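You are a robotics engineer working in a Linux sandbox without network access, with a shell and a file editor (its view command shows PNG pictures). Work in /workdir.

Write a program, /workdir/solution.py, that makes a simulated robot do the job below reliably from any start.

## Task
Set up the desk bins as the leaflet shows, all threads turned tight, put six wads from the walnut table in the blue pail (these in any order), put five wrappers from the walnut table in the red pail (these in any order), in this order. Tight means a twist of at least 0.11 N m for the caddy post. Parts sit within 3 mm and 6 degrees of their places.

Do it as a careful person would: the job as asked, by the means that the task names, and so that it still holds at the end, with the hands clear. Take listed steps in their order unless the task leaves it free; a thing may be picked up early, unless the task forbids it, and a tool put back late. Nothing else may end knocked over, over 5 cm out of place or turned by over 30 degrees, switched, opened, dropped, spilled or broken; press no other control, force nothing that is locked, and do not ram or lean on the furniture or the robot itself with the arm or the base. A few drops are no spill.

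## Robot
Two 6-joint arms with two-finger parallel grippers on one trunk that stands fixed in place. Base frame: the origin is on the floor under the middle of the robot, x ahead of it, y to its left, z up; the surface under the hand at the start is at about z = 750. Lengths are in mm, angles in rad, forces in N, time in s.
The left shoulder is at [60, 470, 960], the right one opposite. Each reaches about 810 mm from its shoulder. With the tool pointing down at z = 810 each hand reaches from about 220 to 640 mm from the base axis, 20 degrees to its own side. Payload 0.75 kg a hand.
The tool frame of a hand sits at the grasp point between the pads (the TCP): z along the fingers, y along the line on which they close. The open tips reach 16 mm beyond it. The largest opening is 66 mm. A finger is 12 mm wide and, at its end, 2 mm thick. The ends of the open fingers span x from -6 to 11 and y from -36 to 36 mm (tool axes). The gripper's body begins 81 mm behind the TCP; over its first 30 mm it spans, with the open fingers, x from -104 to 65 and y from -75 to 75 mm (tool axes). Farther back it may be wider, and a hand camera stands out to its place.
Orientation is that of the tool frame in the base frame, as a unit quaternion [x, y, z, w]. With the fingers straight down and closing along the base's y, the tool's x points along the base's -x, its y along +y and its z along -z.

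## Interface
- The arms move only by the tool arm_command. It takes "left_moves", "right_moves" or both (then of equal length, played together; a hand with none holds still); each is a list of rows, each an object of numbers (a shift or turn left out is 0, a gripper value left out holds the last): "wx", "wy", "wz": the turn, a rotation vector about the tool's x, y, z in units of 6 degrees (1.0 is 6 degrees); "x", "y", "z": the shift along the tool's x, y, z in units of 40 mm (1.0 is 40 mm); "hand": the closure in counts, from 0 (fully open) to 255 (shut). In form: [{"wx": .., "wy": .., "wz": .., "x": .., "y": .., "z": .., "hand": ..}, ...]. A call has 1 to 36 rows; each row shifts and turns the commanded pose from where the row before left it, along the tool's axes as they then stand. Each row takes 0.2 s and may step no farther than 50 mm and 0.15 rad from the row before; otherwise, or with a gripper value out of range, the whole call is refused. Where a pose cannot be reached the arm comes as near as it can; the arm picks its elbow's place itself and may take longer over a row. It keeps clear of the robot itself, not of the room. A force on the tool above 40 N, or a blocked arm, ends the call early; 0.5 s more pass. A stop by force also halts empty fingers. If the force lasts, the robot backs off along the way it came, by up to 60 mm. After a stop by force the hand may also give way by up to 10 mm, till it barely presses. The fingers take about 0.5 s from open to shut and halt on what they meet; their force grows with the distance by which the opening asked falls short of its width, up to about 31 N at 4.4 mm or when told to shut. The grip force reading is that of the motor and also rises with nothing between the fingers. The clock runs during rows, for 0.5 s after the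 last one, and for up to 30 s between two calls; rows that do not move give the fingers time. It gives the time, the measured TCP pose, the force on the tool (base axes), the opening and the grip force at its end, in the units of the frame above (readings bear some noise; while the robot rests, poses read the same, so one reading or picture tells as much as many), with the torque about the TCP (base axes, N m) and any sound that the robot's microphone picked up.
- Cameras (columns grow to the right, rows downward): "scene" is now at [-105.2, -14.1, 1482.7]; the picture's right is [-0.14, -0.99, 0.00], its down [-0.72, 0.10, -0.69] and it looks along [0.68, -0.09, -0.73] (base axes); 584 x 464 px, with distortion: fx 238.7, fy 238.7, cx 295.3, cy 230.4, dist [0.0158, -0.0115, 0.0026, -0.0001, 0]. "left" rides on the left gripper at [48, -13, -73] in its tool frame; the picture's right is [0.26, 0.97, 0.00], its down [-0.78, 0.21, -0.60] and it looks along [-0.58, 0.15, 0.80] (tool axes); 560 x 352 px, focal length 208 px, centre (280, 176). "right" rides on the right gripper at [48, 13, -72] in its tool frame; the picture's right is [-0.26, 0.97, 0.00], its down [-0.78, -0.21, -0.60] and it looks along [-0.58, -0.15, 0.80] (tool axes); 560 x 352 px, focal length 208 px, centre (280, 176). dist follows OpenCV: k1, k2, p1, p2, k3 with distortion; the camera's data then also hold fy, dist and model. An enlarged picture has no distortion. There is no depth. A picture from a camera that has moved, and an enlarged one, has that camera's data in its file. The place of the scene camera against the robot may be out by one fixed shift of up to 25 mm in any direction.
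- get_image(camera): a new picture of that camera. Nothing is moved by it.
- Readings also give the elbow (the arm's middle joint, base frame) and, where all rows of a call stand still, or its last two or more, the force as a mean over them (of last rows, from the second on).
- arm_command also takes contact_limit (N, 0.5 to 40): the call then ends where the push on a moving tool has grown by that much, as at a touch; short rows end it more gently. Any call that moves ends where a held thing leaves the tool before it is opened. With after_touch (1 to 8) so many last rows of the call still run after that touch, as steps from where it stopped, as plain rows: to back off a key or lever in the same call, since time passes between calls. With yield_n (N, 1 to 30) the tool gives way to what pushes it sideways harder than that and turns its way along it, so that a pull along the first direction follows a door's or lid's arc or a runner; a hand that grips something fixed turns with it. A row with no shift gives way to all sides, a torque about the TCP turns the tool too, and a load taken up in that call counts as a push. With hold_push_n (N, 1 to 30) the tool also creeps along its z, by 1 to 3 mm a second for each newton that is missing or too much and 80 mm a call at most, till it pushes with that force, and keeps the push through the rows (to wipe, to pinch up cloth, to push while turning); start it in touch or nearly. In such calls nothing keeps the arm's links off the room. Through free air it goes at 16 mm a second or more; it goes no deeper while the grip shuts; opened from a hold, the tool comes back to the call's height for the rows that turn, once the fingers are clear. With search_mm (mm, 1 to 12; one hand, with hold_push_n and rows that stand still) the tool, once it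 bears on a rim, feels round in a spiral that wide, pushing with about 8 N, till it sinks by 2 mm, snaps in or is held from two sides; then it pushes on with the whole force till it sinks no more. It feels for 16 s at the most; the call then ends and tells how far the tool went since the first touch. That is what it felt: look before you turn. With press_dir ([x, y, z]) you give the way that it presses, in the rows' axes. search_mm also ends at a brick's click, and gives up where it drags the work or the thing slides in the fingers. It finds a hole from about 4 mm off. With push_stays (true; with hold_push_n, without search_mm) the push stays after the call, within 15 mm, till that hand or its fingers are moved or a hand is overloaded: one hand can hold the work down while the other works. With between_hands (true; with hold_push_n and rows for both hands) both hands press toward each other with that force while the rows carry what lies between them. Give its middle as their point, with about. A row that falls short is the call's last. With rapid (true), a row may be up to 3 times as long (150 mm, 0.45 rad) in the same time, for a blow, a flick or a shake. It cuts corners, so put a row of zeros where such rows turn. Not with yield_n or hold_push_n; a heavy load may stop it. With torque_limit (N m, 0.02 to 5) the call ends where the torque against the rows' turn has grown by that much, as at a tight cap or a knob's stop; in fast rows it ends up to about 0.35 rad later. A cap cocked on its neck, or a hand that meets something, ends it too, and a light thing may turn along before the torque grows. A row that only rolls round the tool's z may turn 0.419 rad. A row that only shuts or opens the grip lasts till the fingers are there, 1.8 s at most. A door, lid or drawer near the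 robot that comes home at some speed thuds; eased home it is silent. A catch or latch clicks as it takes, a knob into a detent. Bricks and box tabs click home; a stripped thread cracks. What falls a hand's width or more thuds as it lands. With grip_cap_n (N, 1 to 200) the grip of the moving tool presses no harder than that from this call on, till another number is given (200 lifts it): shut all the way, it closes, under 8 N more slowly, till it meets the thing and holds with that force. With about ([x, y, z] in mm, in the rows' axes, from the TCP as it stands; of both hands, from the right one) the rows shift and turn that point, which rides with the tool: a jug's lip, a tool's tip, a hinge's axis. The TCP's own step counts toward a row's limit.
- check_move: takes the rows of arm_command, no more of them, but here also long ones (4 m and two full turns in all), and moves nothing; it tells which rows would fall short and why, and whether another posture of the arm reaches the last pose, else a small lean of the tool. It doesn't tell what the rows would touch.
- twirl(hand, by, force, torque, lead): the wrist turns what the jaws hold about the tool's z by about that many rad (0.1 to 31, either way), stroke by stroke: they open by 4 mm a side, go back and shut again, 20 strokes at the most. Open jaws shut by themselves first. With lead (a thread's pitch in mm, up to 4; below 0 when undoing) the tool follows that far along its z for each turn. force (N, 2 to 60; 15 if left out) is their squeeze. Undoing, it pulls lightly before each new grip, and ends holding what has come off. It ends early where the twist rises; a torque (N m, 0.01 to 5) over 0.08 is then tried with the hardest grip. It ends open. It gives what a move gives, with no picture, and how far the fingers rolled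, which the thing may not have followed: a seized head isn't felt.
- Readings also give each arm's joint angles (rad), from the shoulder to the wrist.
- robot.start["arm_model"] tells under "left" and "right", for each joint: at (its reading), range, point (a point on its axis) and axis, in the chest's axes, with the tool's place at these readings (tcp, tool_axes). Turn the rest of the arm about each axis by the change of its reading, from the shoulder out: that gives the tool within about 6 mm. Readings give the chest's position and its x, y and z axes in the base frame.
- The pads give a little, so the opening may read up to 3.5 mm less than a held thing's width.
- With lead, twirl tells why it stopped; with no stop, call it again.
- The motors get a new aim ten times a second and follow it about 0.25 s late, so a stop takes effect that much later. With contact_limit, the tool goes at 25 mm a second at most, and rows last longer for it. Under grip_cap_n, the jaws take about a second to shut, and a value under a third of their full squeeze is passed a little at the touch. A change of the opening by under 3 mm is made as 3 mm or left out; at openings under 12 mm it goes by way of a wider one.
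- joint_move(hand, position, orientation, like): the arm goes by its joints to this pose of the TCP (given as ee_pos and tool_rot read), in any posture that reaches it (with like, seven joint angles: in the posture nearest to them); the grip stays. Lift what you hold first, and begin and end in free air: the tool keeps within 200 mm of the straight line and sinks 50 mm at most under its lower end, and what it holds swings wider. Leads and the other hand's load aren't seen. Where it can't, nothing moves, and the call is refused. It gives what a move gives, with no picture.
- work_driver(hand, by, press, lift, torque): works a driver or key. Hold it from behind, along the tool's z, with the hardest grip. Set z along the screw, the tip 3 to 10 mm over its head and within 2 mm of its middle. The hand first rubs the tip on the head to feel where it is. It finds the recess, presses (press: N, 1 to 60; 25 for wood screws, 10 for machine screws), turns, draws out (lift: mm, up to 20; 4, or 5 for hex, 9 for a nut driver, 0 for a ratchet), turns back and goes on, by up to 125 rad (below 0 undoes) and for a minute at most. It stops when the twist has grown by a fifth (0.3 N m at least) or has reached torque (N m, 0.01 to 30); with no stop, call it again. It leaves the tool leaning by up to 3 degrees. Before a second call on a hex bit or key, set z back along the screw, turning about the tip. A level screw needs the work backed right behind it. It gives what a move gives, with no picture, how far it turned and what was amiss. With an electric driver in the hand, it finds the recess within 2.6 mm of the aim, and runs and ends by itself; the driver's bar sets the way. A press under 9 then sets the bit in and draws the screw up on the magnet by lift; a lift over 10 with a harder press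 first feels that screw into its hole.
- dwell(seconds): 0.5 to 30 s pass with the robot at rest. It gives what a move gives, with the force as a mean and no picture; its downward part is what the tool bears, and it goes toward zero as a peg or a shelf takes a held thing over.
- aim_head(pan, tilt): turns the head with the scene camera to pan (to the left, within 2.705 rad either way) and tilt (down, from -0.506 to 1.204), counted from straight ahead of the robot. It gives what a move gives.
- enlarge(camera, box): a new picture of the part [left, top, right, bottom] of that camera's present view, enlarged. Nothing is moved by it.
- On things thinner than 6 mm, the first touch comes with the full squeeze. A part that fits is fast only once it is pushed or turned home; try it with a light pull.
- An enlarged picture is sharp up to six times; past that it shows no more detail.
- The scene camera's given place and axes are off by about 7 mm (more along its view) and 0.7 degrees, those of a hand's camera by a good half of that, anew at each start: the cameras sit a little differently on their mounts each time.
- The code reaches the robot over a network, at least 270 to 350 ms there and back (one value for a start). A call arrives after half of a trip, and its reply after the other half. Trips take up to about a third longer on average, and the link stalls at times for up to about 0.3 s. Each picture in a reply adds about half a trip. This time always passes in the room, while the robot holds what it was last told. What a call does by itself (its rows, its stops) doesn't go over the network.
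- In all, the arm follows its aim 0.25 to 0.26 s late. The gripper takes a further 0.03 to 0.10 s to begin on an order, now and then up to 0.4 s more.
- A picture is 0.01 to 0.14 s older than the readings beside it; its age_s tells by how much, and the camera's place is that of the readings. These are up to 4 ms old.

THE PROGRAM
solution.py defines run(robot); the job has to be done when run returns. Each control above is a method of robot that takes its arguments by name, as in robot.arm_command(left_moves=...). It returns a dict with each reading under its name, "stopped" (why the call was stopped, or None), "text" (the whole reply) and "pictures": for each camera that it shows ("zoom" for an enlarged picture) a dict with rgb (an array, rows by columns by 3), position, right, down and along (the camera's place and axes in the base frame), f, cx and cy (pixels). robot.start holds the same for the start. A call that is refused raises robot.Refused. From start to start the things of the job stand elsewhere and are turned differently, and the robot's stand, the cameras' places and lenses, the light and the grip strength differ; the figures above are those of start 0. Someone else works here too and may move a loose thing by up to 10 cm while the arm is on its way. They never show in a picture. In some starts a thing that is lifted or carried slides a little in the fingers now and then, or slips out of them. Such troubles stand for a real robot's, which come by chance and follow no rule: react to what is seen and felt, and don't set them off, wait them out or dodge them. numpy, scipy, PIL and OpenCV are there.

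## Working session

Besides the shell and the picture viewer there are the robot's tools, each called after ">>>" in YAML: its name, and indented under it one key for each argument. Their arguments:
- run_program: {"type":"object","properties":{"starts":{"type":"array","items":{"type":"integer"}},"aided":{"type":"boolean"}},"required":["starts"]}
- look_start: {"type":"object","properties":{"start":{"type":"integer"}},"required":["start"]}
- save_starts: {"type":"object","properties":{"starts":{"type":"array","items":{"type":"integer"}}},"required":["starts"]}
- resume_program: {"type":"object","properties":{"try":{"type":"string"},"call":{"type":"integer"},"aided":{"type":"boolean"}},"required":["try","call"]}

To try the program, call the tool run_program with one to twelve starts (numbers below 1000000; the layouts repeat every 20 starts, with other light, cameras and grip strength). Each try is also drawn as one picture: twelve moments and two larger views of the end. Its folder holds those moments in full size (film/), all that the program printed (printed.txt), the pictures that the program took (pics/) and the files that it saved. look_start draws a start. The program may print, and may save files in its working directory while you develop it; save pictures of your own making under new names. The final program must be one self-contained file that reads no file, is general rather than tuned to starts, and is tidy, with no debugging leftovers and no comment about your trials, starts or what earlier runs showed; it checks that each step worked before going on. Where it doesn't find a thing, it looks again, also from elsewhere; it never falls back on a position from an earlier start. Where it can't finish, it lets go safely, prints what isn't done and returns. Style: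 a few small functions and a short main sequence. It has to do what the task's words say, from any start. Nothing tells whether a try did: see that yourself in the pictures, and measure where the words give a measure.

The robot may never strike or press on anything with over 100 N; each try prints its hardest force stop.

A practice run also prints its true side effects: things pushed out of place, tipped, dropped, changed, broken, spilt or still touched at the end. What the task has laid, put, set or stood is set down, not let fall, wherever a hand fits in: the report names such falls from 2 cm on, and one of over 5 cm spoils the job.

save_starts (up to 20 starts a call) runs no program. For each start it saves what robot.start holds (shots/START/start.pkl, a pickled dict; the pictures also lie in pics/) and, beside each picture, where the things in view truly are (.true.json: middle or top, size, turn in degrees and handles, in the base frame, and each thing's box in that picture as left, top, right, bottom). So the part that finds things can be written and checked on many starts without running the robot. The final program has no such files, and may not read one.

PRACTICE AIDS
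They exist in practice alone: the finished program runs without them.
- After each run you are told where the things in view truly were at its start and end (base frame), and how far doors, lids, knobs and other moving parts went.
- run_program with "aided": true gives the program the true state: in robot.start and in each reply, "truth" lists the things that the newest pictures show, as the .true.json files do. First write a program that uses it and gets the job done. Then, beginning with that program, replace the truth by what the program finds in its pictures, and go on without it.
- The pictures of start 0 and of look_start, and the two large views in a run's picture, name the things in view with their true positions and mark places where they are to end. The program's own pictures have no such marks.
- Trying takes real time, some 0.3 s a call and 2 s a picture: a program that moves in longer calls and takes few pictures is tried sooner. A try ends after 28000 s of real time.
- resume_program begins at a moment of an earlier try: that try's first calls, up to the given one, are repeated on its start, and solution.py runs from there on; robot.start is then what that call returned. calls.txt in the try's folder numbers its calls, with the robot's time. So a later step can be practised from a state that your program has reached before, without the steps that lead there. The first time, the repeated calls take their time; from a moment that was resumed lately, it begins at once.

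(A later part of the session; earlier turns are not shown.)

View /tmp/m.png

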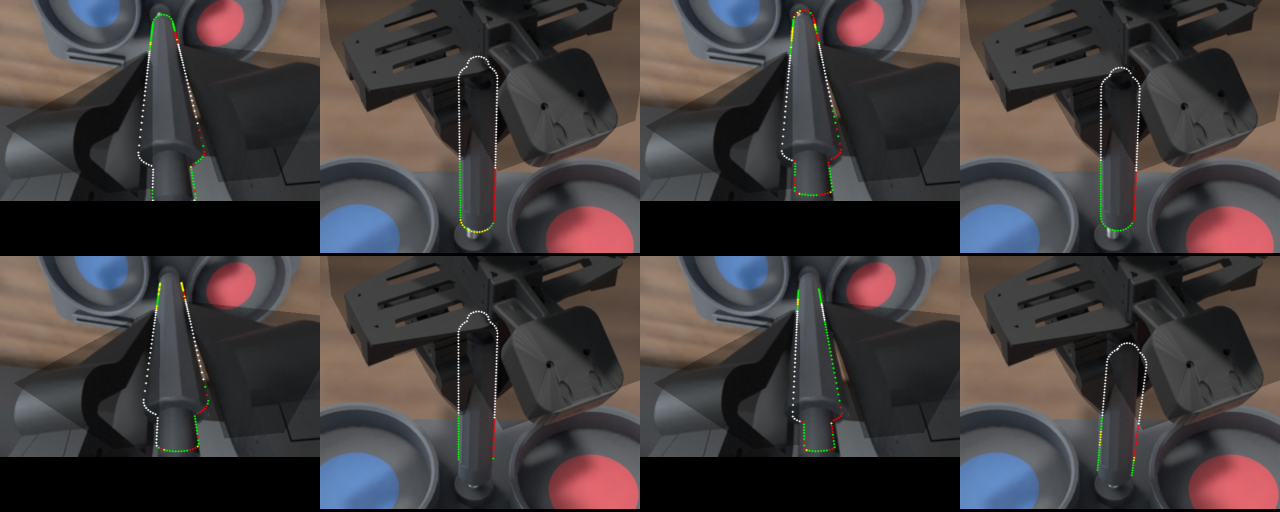

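```bash
cd /workdir && wc -l src/* && cat src/10_geometry* src/20_shapes* src/30_vision*
```

```text
  103 src/10_geometry.py
  134 src/20_shapes.py
  300 src/30_vision.py
  264 src/40_arm.py
  131 src/50_bench.py
  164 src/60_routes.py
  323 src/70_handling.py
   83 src/75_caddy.py
  280 src/80_steps.py
   94 src/85_litter.py
   79 src/90_main.py
 1955 total
"""Assembles the desk bins after their leaflet, then sorts the litter into them.

Lengths are in mm and angles in rad. Poses are 4x4 matrices in the base frame, with the table at
z = TABLE. The scene camera and both arms are first calibrated on the caddy, whose shape is known.
"""
import contextlib
import itertools
from dataclasses import dataclass, replace

import cv2
import numpy as np
from scipy.optimize import least_squares
from scipy.spatial.transform import Rotation

TABLE = 750.0
DEG = np.pi / 180
X, Y, Z = 0, 1, 2
inverse = np.linalg.inv


class Trouble(Exception):
    """A step has not worked."""


# ---------------------------------------------------------------- geometry

def unit(vectors):
    return vectors / (np.linalg.norm(vectors, axis=-1, keepdims=True) + 1e-12)


def wrap(angle):
    return (angle + np.pi) % (2 * np.pi) - np.pi


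def slide(x=0.0, y=0.0, z=0.0):
    """A shift; arrays give a stack of poses."""
    shift = np.stack(np.broadcast_arrays(x, y, z), -1)
    pose = np.tile(np.eye(4), shift.shape[:-1] + (1, 1))
    pose[..., :3, 3] = shift
    return pose


def spin(axis, angle):
    """A turn about X, Y or Z; an array gives a stack of poses."""
    i, j = (axis + 1) % 3, (axis + 2) % 3
    pose = np.tile(np.eye(4), np.shape(angle) + (1, 1))
    pose[..., i, i] = pose[..., j, j] = np.cos(angle)
    pose[..., j, i] = np.sin(angle)
    pose[..., i, j] = -np.sin(angle)
    return pose


def frame(origin, axes):
    pose = slide(*origin)
    pose[:3, :3] = Rotation.from_matrix(axes).as_matrix()
    return pose


def nudged(pose, change):
    """The pose shifted by change[:3] and turned about its origin by the rotation vector change[3:]."""
    return frame(pose[:3, 3] + change[:3], Rotation.from_rotvec(change[3:]).as_matrix() @ pose[:3, :3])


def change_between(start, end):
    turn = Rotation.from_matrix(end[..., :3, :3] @ np.swapaxes(start[..., :3, :3], -1, -2))
    return np.concatenate([end[..., :3, 3] - start[..., :3, 3], turn.as_rotvec()], -1)


def apply(pose, points):
    return np.asarray(points, float) @ np.swapaxes(pose[..., :3, :3], -1, -2) + (
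        pose[:3, 3] if pose.ndim == 2 else pose[..., None, :3, 3])


def on_table(x, y, yaw=0.0, lift=0.0):
    return slide(x, y, TABLE + lift) @ spin(Z, yaw)


def yaw_of(pose):
    return np.arctan2(pose[1, 0], pose[0, 0])


def tilt_of(pose):
    return np.arccos(np.clip(pose[2, 2], -1, 1))


def distance(a, b):
    return np.linalg.norm(a[..., :2, 3] - b[..., :2, 3], axis=-1)


def circle(radius, z, x=0.0, y=0.0, count=72):
    angle = np.linspace(0, 2 * np.pi, count, endpoint=False)
    return np.stack([x + radius * np.cos(angle), y + radius * np.sin(angle), np.full(count, z)], 1)


def lathe(*profile, x=0.0, y=0.0):
    return np.vstack([circle(radius, z, x, y) for radius, z in profile])


def block(*axes):
    """All points that take one value from each axis."""
    return np.array(list(itertools.product(*axes)), float)


# ---------------------------------------------------------------- the parts of the kit

@dataclass(eq=False)
class Piece:
    """A convex piece of one colour, given by its corners.

    A flat piece with a window shows within that window, where no later piece hides it.
    The colour 'lit' stands for a grey top that is lighter than the wall below its edge;
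    a 'cover' hides what is behind it, but its own outline is not relied on.
    """
    colour: str
    corners: np.ndarray
    window: np.ndarray = None
    hole: bool = False

    def moved(self, pose):
        return replace(self, corners=apply(pose, self.corners), window=None if self.window is None else apply(pose, self.window))

    def above(self, level):
        return np.maximum(self.corners, [-np.inf, -np.inf, level])


@dataclass(eq=False)
class Part:
    """Its frame lies in the middle of its foot, with z up and -y to its front.

    Tubes (x, y, middle radius, half thickness, bottom, top) are the room that a hand has to leave it.
    The lowest mm of it, up to sunk, may be hidden by what it stands in.
    """
    name: str
    pieces: list
    tubes: list
    radius: float
    height: float
    sunk: float = 0.0
    yaws: tuple = (0.0,)

    @property
    def colour(self):
        return self.pieces[0].colour

    @property
    def corners(self):
        return np.vstack([piece.corners for piece in self.pieces])

    @property
    def round(self):
        return all(x == y == 0 for x, y, *_ in self.tubes)


WELL_X, WELL_Y, WELL_TOP, SLOT_Y, SLOT_TOP, PLATE = 80.0, 14.0, 30.0, -60.5, 21.7, 8.0


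def in_any_colour(part):
    return replace(part, pieces=[replace(piece, colour='any') if piece.window is None else piece for piece in part.pieces])


def with_lit_top(corners):
    return [Piece('grey', corners), Piece('lit', corners[corners[:, 2] == corners[:, 2].max()], window=corners)]


def caddy_pieces():
    pieces = with_lit_top(np.vstack([lathe((14.8, 0), (14.8, PLATE), x=x, y=y) for x in (-135, 135) for y in (-58.8, 58.8)]))
    for x in (-WELL_X, WELL_X):
        pieces += with_lit_top(block((x - 40, x + 40), (SLOT_Y - 7.5, SLOT_Y + 7.5), (PLATE, SLOT_TOP)))
    for colour, x in (('blue', -WELL_X), ('red', WELL_X)):
        pieces += with_lit_top(lathe((56.8, PLATE), (56.8, WELL_TOP), x=x, y=WELL_Y))
        pieces.append(Piece(colour, circle(30, PLATE + 0.4, x, WELL_Y), window=circle(51, WELL_TOP, x, WELL_Y)))
    return pieces


def caddy_tubes():
    tubes = [(x, y, 0, 42, 0, PLATE) for x in (-112, -56, 0, 56, 112) for y in (-36, 36)] + [(0, WELL_Y, 0, 5, 0, 30)]
    for x in (-WELL_X, WELL_X):
        tubes += [(x, WELL_Y, 54.5, 2.5, 0, 30)] + [(x + along, SLOT_Y, 0, 8, 0, 22) for along in (-33, -16, 0, 16, 33)]
    return tubes


def pail(colour):
    tubes = [(0, 0, 50.5, 2, 0, 45), (0, 0, 53.5, 2, 45, 85), (0, 0, 56.2, 1.8, 85, 120)]
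    return Part(f'{colour} pail', [Piece(colour, lathe((46, 0), (49, 2.7), (58, 120)))], tubes, 58, 120)


def ring(colour):
    pieces = [Piece(colour, lathe((62.8, 0), (62.8, 10.3), (61, 15.5))),
              Piece(colour, circle(52.4, 15), window=circle(58, 0), hole=True)]
    return Part(f'{colour} ring', pieces, [(0, 0, 57.7, 5.3, 0, 16)], 63, 16)


def sign(colour):
    return Part(f'{colour} sign', [Piece(colour, block((-34.8, 34.8), (-2, 2), (0, 41.8)))],
                [(x, 0, 0, 2, 0, 42) for x in np.linspace(-33, 33, 9)], 35, 42, 22, tuple(np.arange(-180, 0, 10) * DEG))


def scrap(name):
    """A piece of litter; its x is its long way."""
    length, width, height = (45, 36, 26) if name == 'wad' else (66, 40, 20)
    tubes = [(x * (length - width) / 2, 0, 0, width / 2, 0, height) for x in (-1, 1)]
    corners = block((-length / 2, length / 2), (-width / 2, width / 2), (0, height))
    return Part(name, [Piece('any', corners)], tubes, length / 2 + 3, height)


CADDY = Part('caddy', caddy_pieces(), caddy_tubes(), 165, 30, PLATE - 0.5)
POST = Part('post', [Piece('grey', lathe((11.2, 0), (11.2, 139))), Piece('grey', lathe((6, 139), (6, 151)))],
            [(0, 0, 0, 11.5, 0, 152)], 12, 152, 50)
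KNOB = Part('knob', [Piece('orange', lathe((20, 18), (20, 27), (19, 29.3), (14, 32), (4, 34))),
                     Piece('orange', lathe((14, 0), (14, 18)))], [(0, 0, 0, 14, 0, 18), (0, 0, 0, 20, 18, 34)], 20, 34)
BLUE_PAIL, RED_PAIL = pail('blue'), pail('red')
YELLOW_RING, GREEN_RING = ring('yellow'), ring('green')
RING_OF = {BLUE_PAIL: YELLOW_RING, RED_PAIL: GREEN_RING}
BLUE_SIGN, RED_SIGN = SIGNS = sign('blue'), sign('red')
RACK = Part('rack', [Piece('any', block((-52, 52), (-52, 58), (0, 29)))],
            [(x, y, 0, 30, 0, 29) for x in (-24, 24) for y in (-24, 28)], 75, 29)
RACK_FLOOR = 8.0
OWL = ((-5, 52, 13, 11, 1), (-13.3, 74.5, 9, 9.5, 1), (0.8, 74.5, 9, 9.5, 1),  # belly and eyes: degrees from the pail's front,
       (-13, 75, 4, 4.5, 0.4), (0.2, 75, 4, 4.5, 0.4))  # height, half width, half height, paleness
SEATS = {POST: slide(0, WELL_Y, 16), KNOB: slide(0, WELL_Y, 156),
         BLUE_PAIL: slide(-WELL_X, WELL_Y, PLATE), RED_PAIL: slide(WELL_X, WELL_Y, PLATE),
         YELLOW_RING: slide(-WELL_X, WELL_Y, 116), GREEN_RING: slide(WELL_X, WELL_Y, 116),
         BLUE_SIGN: slide(-WELL_X, SLOT_Y, PLATE), RED_SIGN: slide(WELL_X, SLOT_Y, PLATE)}


def hidden_foot(part):
    """How much of a part's foot may be hidden when it is in its seat."""
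    return max(WELL_TOP - SEATS[part][2, 3], 0)


def assembly(mounted):
    """The caddy and the parts on it as one shape; those that have play in their seats only cover it."""
    pieces = [Piece(piece.colour if part in (POST, KNOB) else 'cover', apply(SEATS[part], piece.corners))
              for part in SEATS if part in mounted for piece in part.pieces if not piece.hole]
    return replace(CADDY, pieces=CADDY.pieces + pieces)


# ---------------------------------------------------------------- seeing

HUES = {'red': (-5, 14, 0.42), 'orange': (25, 11, 0.58), 'yellow': (54, 16, 0.35),
        'green': (130, 35, 0.25), 'blue': (217, 18, 0.45)}  # hue, its spread, least saturation
ON_TABLE = np.array([30, 30, 0.01, 1e-5, 1e-5, 0.3])  # how far a pose may differ from its guess
AHEAD = np.array([5, 0.01, 0.01, 1e-5, 1e-5, 1e-5])
FREE = np.array([30, 30, 30, 0.3, 0.3, 0.3])


class View:
    """A picture and the pose of its camera; hidden marks the pixels that show the robot's fingers."""

    def __init__(self, picture, pose):
        self.rgb = cv2.GaussianBlur(picture['rgb'].astype(np.float32), (0, 0), 0.9)
        self.hsv = cv2.cvtColor(self.rgb, cv2.COLOR_RGB2HSV)
        self.f, self.centre, self.pose = picture['f'], np.array([picture['cx'], picture['cy']]) - 0.5, pose
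        self.hidden = np.zeros(self.rgb.shape[:2], np.uint8)
        self.masks = {}

    def project(self, points):
        local = (points - self.pose[:3, 3]) @ self.pose[:3, :3]
        return self.centre + self.f * local[..., :2] / np.maximum(local[..., 2:], 5)

    def at_height(self, pixels, z):
        ray = np.insert((np.asarray(pixels) - self.centre) / self.f, 2, 1, axis=-1) @ self.pose[:3, :3].T
        return self.pose[:3, 3] + ray * (z - self.pose[2, 3]) / np.minimum(ray[..., 2:], -0.05)

    def scale(self, points):
        """Pixels to the mm."""
        return self.f / np.maximum((points - self.pose[:3, 3]) @ self.pose[:3, 2], 5)

    def mask(self, colour):
        if colour not in self.masks:
            hue, saturation, value = cv2.split(self.hsv)
            if colour == 'any':
                mask = value >= 0
            elif colour in ('grey', 'lit'):  # no warmer than the robot's own black
                warmth = (self.rgb[..., 0] - self.rgb[..., 2] - 1) / (value + 0.01)
                mask = (saturation < 0.42) & (warmth < np.clip(np.median(np.r_[warmth[self.hidden > 0], 0]), 0.08, 0.3))
            else:
                middle, spread, least = HUES[colour]
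                mask = (abs((hue - middle + 180) % 360 - 180) < spread) & (saturation > least) & (value > 14)
            self.masks[colour] = (mask & (self.hidden == 0)).astype(np.uint8)
        return self.masks[colour]

    def cover(self, points, image=None, value=1):
        """Paints the convex hull of the points."""
        image = np.zeros_like(self.hidden) if image is None else image
        hull = cv2.convexHull(np.clip(self.project(points) * 16, -1e6, 1e6).round().astype(np.int32))
        return cv2.fillConvexPoly(image, hull, value, shift=4)

    def silhouette(self, part, pose, colour=None, above=0):
        image = np.zeros_like(self.hidden)
        for piece in (piece for piece in part.pieces if piece.colour != 'lit'):
            area = self.cover(apply(pose, piece.above(above)))
            if piece.window is not None:
                area &= self.cover(apply(pose, piece.window))
            image[area > 0] = not piece.hole and colour in (None, piece.colour)
        return image


def sample(image, pixels, outside=0):
    pixels = pixels.astype(np.float32)
    return cv2.remap(image, pixels[..., 0], pixels[..., 1], cv2.INTER_LINEAR, borderValue=outside)


def depth_in(hull, pixels):
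    """How far the pixels lie inside a convex polygon."""
    along = unit(np.roll(hull, -1, 0) - hull)
    inward = np.stack([-along[:, 1], along[:, 0]], 1)
    return (pixels @ inward.T - (hull * inward).sum(1)).min(1)


def hull_of(view, points):
    pixels = view.project(points)
    order = cv2.convexHull(pixels.astype(np.float32), returnPoints=False)[:, 0]
    return order, pixels[order]


def outline(view, part, pose):
    """For each piece: its colour, the points on its visible outline and their outward normals in the picture."""
    hulls = {piece: hull_of(view, apply(pose, piece.corners)) for piece in part.pieces}
    for index, (piece, (order, hull)) in enumerate(hulls.items()):
        steps = np.roll(hull, -1, 0) - hull
        ends = np.cumsum(np.linalg.norm(steps, axis=1))
        places = np.interp(np.linspace(0, ends[-1], int(np.clip(ends[-1] / 5, 24, 160)), endpoint=False),
                           np.r_[0, ends], np.arange(len(ends) + 1))
        side = places.astype(int)
        corners = piece.corners[order]
        points = corners[side] + (np.roll(corners, -1, 0) - corners)[side] * (places - side)[:, None]
        normals = unit(np.stack([steps[side, 1], -steps[side, 0]], 1))
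        pixels = view.project(apply(pose, points))
        seen = points[:, 2] >= part.sunk
        if piece.window is None:
            covers = [cover for other, (_, cover) in hulls.items() if other is not piece and other.window is None]
        else:
            seen &= depth_in(hull_of(view, apply(pose, piece.window))[1], pixels) > 2
            covers = [hull_of(view, apply(pose, other.above(points[0, 2])))[1] for other in part.pieces[index:]
                      if other.window is None and other.corners[:, 2].max() > points[0, 2] + 1]
        for cover in covers:
            seen &= depth_in(cover, pixels) < -1
        if seen.any() and piece.colour != 'cover':
            yield piece.colour, points[seen], normals[seen] * (-1 if piece.hole else 1)


def find_edges(view, colour, pixels, normals, reach):
    """Seeks the edge of a colour along each normal; gives where it is, whether it was found, and whether it is in view."""
    offsets = np.arange(-reach - 3, reach + 3.1, 0.5)
    line = pixels[:, None] + normals[:, None] * offsets[:, None]
    across = 1.5 * np.stack([-normals[:, 1], normals[:, 0]], 1)[:, None]
    rgb = sum(sample(view.rgb, line + k * across) for k in (-1, 0, 1)) / 3
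    steps, inside = rgb[:, 5:-7] - rgb[:, 7:-5], sample(view.mask(colour).astype(np.float32), line)
    slope = steps.mean(2) if colour == 'lit' else np.linalg.norm(steps, axis=2)
    apart = 1 if colour == 'lit' else 1 - 0.8 * inside[:, 12:]
    free = sample((view.hidden == 0).astype(np.float32), line) > 0.99
    free = free[:, :-12] & free[:, 12:] & free[:, 6:-6]
    offsets = offsets[6:-6]
    score = slope * inside[:, :-12] * apart * free * np.exp(-0.5 * (offsets / reach) ** 2)
    score = score[:, 1:-1] * (slope[:, 1:-1] >= np.maximum(slope[:, :-2], slope[:, 2:]))
    best, rows = score.argmax(1) + 1, np.arange(len(pixels))
    before, peak, after = (slope[rows, best + k] for k in (-1, 0, 1))
    offset = offsets[best] + 0.25 * (before - after) / np.minimum(before - 2 * peak + after, -1e-6)
    return pixels + normals * offset[:, None], score.max(1) > 0.5, free[:, len(offsets) // 2]


def fit(sights, guess, spread, reaches=(7, 4, 2, 1.2), edges=outline):
    """Draws the outline of a shape onto the edges in the pictures; sights are pairs of a view and the shape.

    Gives the pose and the share of the visible outline that lies on an edge.
    """
    pose, share = guess, 0.0
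    if getattr(sights[0][1], 'round', False):
        spread = np.r_[spread[:5], 1e-5]
    for reach in reaches:
        matches, in_view = [], 0
        for view, shape in sights:
            for colour, points, normals in edges(view, shape, pose):
                placed = apply(pose, points)
                span = float(np.clip(reach * np.median(view.scale(placed)), 2, 40))
                targets, found, free = find_edges(view, colour, view.project(placed), normals, span)
                matches.append((view, points[found], normals[found], targets[found], span))
                in_view += free.sum()
        for _ in range(4):
            normal, gradient, close = np.diag(spread ** -2.0), change_between(pose, guess) / spread ** 2, 0
            for view, points, normals, targets, span in matches:
                placed = apply(pose, points)
                pixels, scale = view.project(placed), view.scale(placed)
                miss = ((targets - pixels) * normals).sum(1)
                outward = -((pixels - view.centre) * normals).sum(1) / view.f
                pull = np.column_stack([normals, outward]) @ view.pose[:3, :3].T * scale[:, None]
                rows = np.hstack([pull, np.cross(placed - pose[:3, 3], pull)])
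                weight = 0.3 / (1 + (miss / max(0.7, span / 4)) ** 2)
                normal += rows.T @ (rows * weight[:, None])
                gradient += rows.T @ (weight * miss)
                close += (abs(miss) < np.maximum(1.2, 0.7 * scale)).sum()
            pose = nudged(pose, np.linalg.solve(normal, gradient))
            share = close / max(in_view, 30)
    return pose, share


def best_shift(view, part, pose, slack):
    """Slides the part's silhouette over the mask of its colour; gives the best score and the pose there."""
    middle = apply(pose, [0, 0, part.height / 2])
    margin = int(np.clip(5 * view.scale(middle), 2, 12))
    shape, whole = view.silhouette(part, pose, part.colour, part.sunk), view.silhouette(part, pose, part.colour)
    around = cv2.dilate(shape, np.ones((2 * margin + 1,) * 2, np.uint8))
    if shape.sum() < 20:
        return -1.0, pose
    x, y, width, height = cv2.boundingRect(around)
    around &= 1 - whole
    template = (shape / shape.sum() - 0.7 * around / max(around.sum(), 1))[y:y + height, x:x + width]
    pad = int(slack * view.scale(middle)) + 1
    mask = np.pad(view.mask(part.colour), pad)[y:y + height + 2 * pad, x:x + width + 2 * pad]
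    scores = cv2.matchTemplate(mask.astype(np.float32), template.astype(np.float32), cv2.TM_CCORR)
    _, score, _, peak = cv2.minMaxLoc(scores)
    moved = view.at_height(view.project(middle) + np.array(peak) - pad, middle[2])
    return score, slide(*(moved - middle)) @ pose


def blobs(view, mask, z, least_area):
    """The middles, at height z, of the mask's patches that are at least so large (mm^2)."""
    _, _, stats, middles = cv2.connectedComponentsWithStats(mask)
    points = view.at_height(middles[1:], z)
    return points[stats[1:, cv2.CC_STAT_AREA] > least_area * view.scale(points) ** 2]


def search(view, part, guesses, slack):
    """The best match of a part near any of the guessed poses, and its score."""
    score, pose = max((best_shift(view, part, guess, slack) for guess in guesses), key=lambda found: found[0], default=(-1, None))
    return (score, pose) if pose is None else best_shift(view, part, pose, 15)


def match(view, part, guess):
    """The pose of a part that is at the guess or near it; else None."""
    pose, share = fit([(view, part)], guess, ON_TABLE)
    if share < 0.6:
        pose, share = fit([(view, part)], search(view, part, [guess], 35)[1], ON_TABLE)
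    return pose if share > 0.5 else None


def find_owl(view, pose):
    """The pose of a pail with the yaw that its owl shows; None where the owl does not face the camera."""
    facing = on_table(*pose[:2, 3], np.arctan2(*(view.pose - pose)[1::-1, 3]) + np.pi / 2, pose[2, 3] - TABLE)
    degrees, z = np.meshgrid(np.arange(-75, 75.1, 0.5), np.arange(36, 92.0))
    wall = (48.8 + 0.077 * z)[..., None] * np.stack([np.sin(degrees * DEG), -np.cos(degrees * DEG), 0 * z], -1)
    rgb = sample(view.rgb, view.project(apply(facing, wall + z[..., None] * [0, 0, 1]))) + 1
    pattern = np.zeros(z.shape, np.float32)
    for middle, height, half_width, half_height, pale in OWL:
        pattern[np.hypot((degrees - middle) / half_width, (z - height) / half_height) < 1] = pale
    pattern = cv2.GaussianBlur(pattern, (0, 0), 1.5)[:, abs(degrees[0] + 5) < 18.1]
    scores = cv2.matchTemplate(rgb.min(2) / rgb.max(2), pattern, cv2.TM_CCOEFF_NORMED)[0]
    return facing @ spin(Z, (degrees[0, scores.argmax()] + 23) * DEG) if scores.max() > 0.6 else None


def stitch(tiles):
    """One picture from enlarged pictures that share a camera."""
    f = tiles[0]['f']
    corners = np.array([(np.array(corner) - [tile['cx'], tile['cy']]) * f / tile['f']
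                        for tile in tiles for corner in ((0, 0), tile['rgb'].shape[1::-1])])
    cx, cy = -corners.min(0)
    rgb = np.zeros((*np.ptp(corners, axis=0).astype(int)[::-1], 3), np.uint8)
    for tile in tiles:
        k = f / tile['f']
        warp = np.array([[k, 0, cx - 0.5 - k * (tile['cx'] - 0.5)], [0, k, cy - 0.5 - k * (tile['cy'] - 0.5)]])
        cv2.warpAffine(tile['rgb'], warp, rgb.shape[1::-1], rgb, borderMode=cv2.BORDER_TRANSPARENT)
    return dict(tiles[0], rgb=rgb, cx=cx, cy=cy)


def disc(diameter):
    return cv2.getStructuringElement(cv2.MORPH_ELLIPSE, (int(diameter) | 1,) * 2)


class TableMap:
    """A view redrawn as from straight above, at the height of the litter, without the parts that are known."""

    def __init__(self, view, xs, ys, known, whole_table=False):
        self.eye, self.cell = view.pose[:3, 3], 1.5 if whole_table else 0.5
        grid = np.meshgrid(np.arange(*xs, self.cell), np.arange(*ys, self.cell), [TABLE + 12], indexing='ij')
        self.points = np.stack(grid, -1)[:, :, 0]
        pixels = view.project(self.points)
        blur = 0.4 * self.cell * view.scale(self.points.mean((0, 1)))
        colour = np.log((8 if whole_table else 30) + sample(cv2.GaussianBlur(view.rgb, (0, 0), blur) if blur > 0.8 else view.rgb, pixels))
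        covered = view.hidden | (view.hsv[..., 2] < 0.5)
        for part, pose in known.items():
            covered |= view.silhouette(part, pose)
        self.open = 1 - cv2.dilate(sample(covered, pixels, 1), self.disc(13 if whole_table else 7))
        if whole_table:
            self.open &= self.between_edges(colour)
        self.light = colour.mean(2)
        grain = abs(self.light - cv2.GaussianBlur(self.light, (0, 0), 2.5))
        self.rough = (cv2.GaussianBlur(grain, (0, 0), 2) > (0.04 if whole_table else 0.025)) & self.open
        self.yellow = sample(view.mask('yellow'), pixels)
        self.bare = self.open & (1 - cv2.morphologyEx(self.rough, cv2.MORPH_OPEN, self.disc(10)))

    def disc(self, diameter):
        return disc(diameter / self.cell)

    def between_edges(self, colour):
        """Marks the columns between the table's left and right edge."""
        ys = self.points[0, :, 1]
        steps = np.linalg.norm(np.roll(colour, 4, 1) - np.roll(colour, -4, 1), axis=2)
        edges = ys[np.ma.median(np.ma.array(steps, mask=self.open == 0), axis=0).filled(1) > 0.13]
        return (ys > max(edges[edges < -430], default=-np.inf)) & (ys < min(edges[edges > 430], default=np.inf))

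    def leaflet(self):
        """Points on the largest patterned thing at the back of the table."""
        behind = (self.points[..., 0] > 640) & (abs(self.points[..., 1]) < 470)
        _, labels, stats, _ = cv2.connectedComponentsWithStats(self.rough & behind)
        cells = labels == 1 + np.argmax(np.r_[stats[1:, cv2.CC_STAT_AREA], 0])
        return self.points[cells & (cells.sum() > 2500)][:, :2]

    def litter(self):
        """The kind and pose of each crumpled thing."""
        solid = cv2.morphologyEx(self.rough | self.yellow & self.open, cv2.MORPH_CLOSE, self.disc(8))
        count, labels = cv2.connectedComponents(cv2.morphologyEx(solid, cv2.MORPH_OPEN, self.disc(19)))
        for label in range(1, count):
            patch = labels == label
            around = self.light[(cv2.dilate(patch.astype(np.uint8), self.disc(22)) > patch) & (self.open > 0)]
            for cells in self.split(np.argwhere(patch)):
                points, yellow, light = (layer[tuple(cells.T)] for layer in (self.points, self.yellow, self.light))
                middle = points.mean(0)
                smear = 5 * (middle - self.eye)[:2] / (middle - self.eye)[2]
                sizes, axes = np.linalg.eigh(np.cov(points[:, :2].T) - np.outer(smear, smear))
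                pale = len(around) and np.percentile(light, 85) > np.median(around) + 0.05
                if len(cells) * self.cell ** 2 > 600 and sizes[1] < 28 ** 2 and (pale or yellow.mean() > 0.22):
                    yield 'wrapper' if yellow.mean() > 0.22 else 'wad', on_table(*middle[:2], np.arctan2(axes[1, 1], axes[0, 1]))

    def split(self, cells):
        """Parts a patch that is as large as two or three things."""
        count = int(len(cells) * self.cell ** 2 / 2400 + 0.4)
        if not 2 <= count <= 4:
            return [cells]
        labels = cv2.kmeans(cells.astype(np.float32), count, None, (cv2.TERM_CRITERIA_MAX_ITER, 20, 0), 3, cv2.KMEANS_PP_CENTERS)[1]
        return [cells[labels[:, 0] == k] for k in range(count)]

    def bare_spots(self, radius):
        """Places with nothing but table for that far round."""
        room = cv2.distanceTransform(np.pad(self.bare.astype(np.uint8), 1), cv2.DIST_L2, 5)[1:-1, 1:-1] * self.cell
        return self.points[::14, ::14][room[::14, ::14] > radius][:, :2]
```

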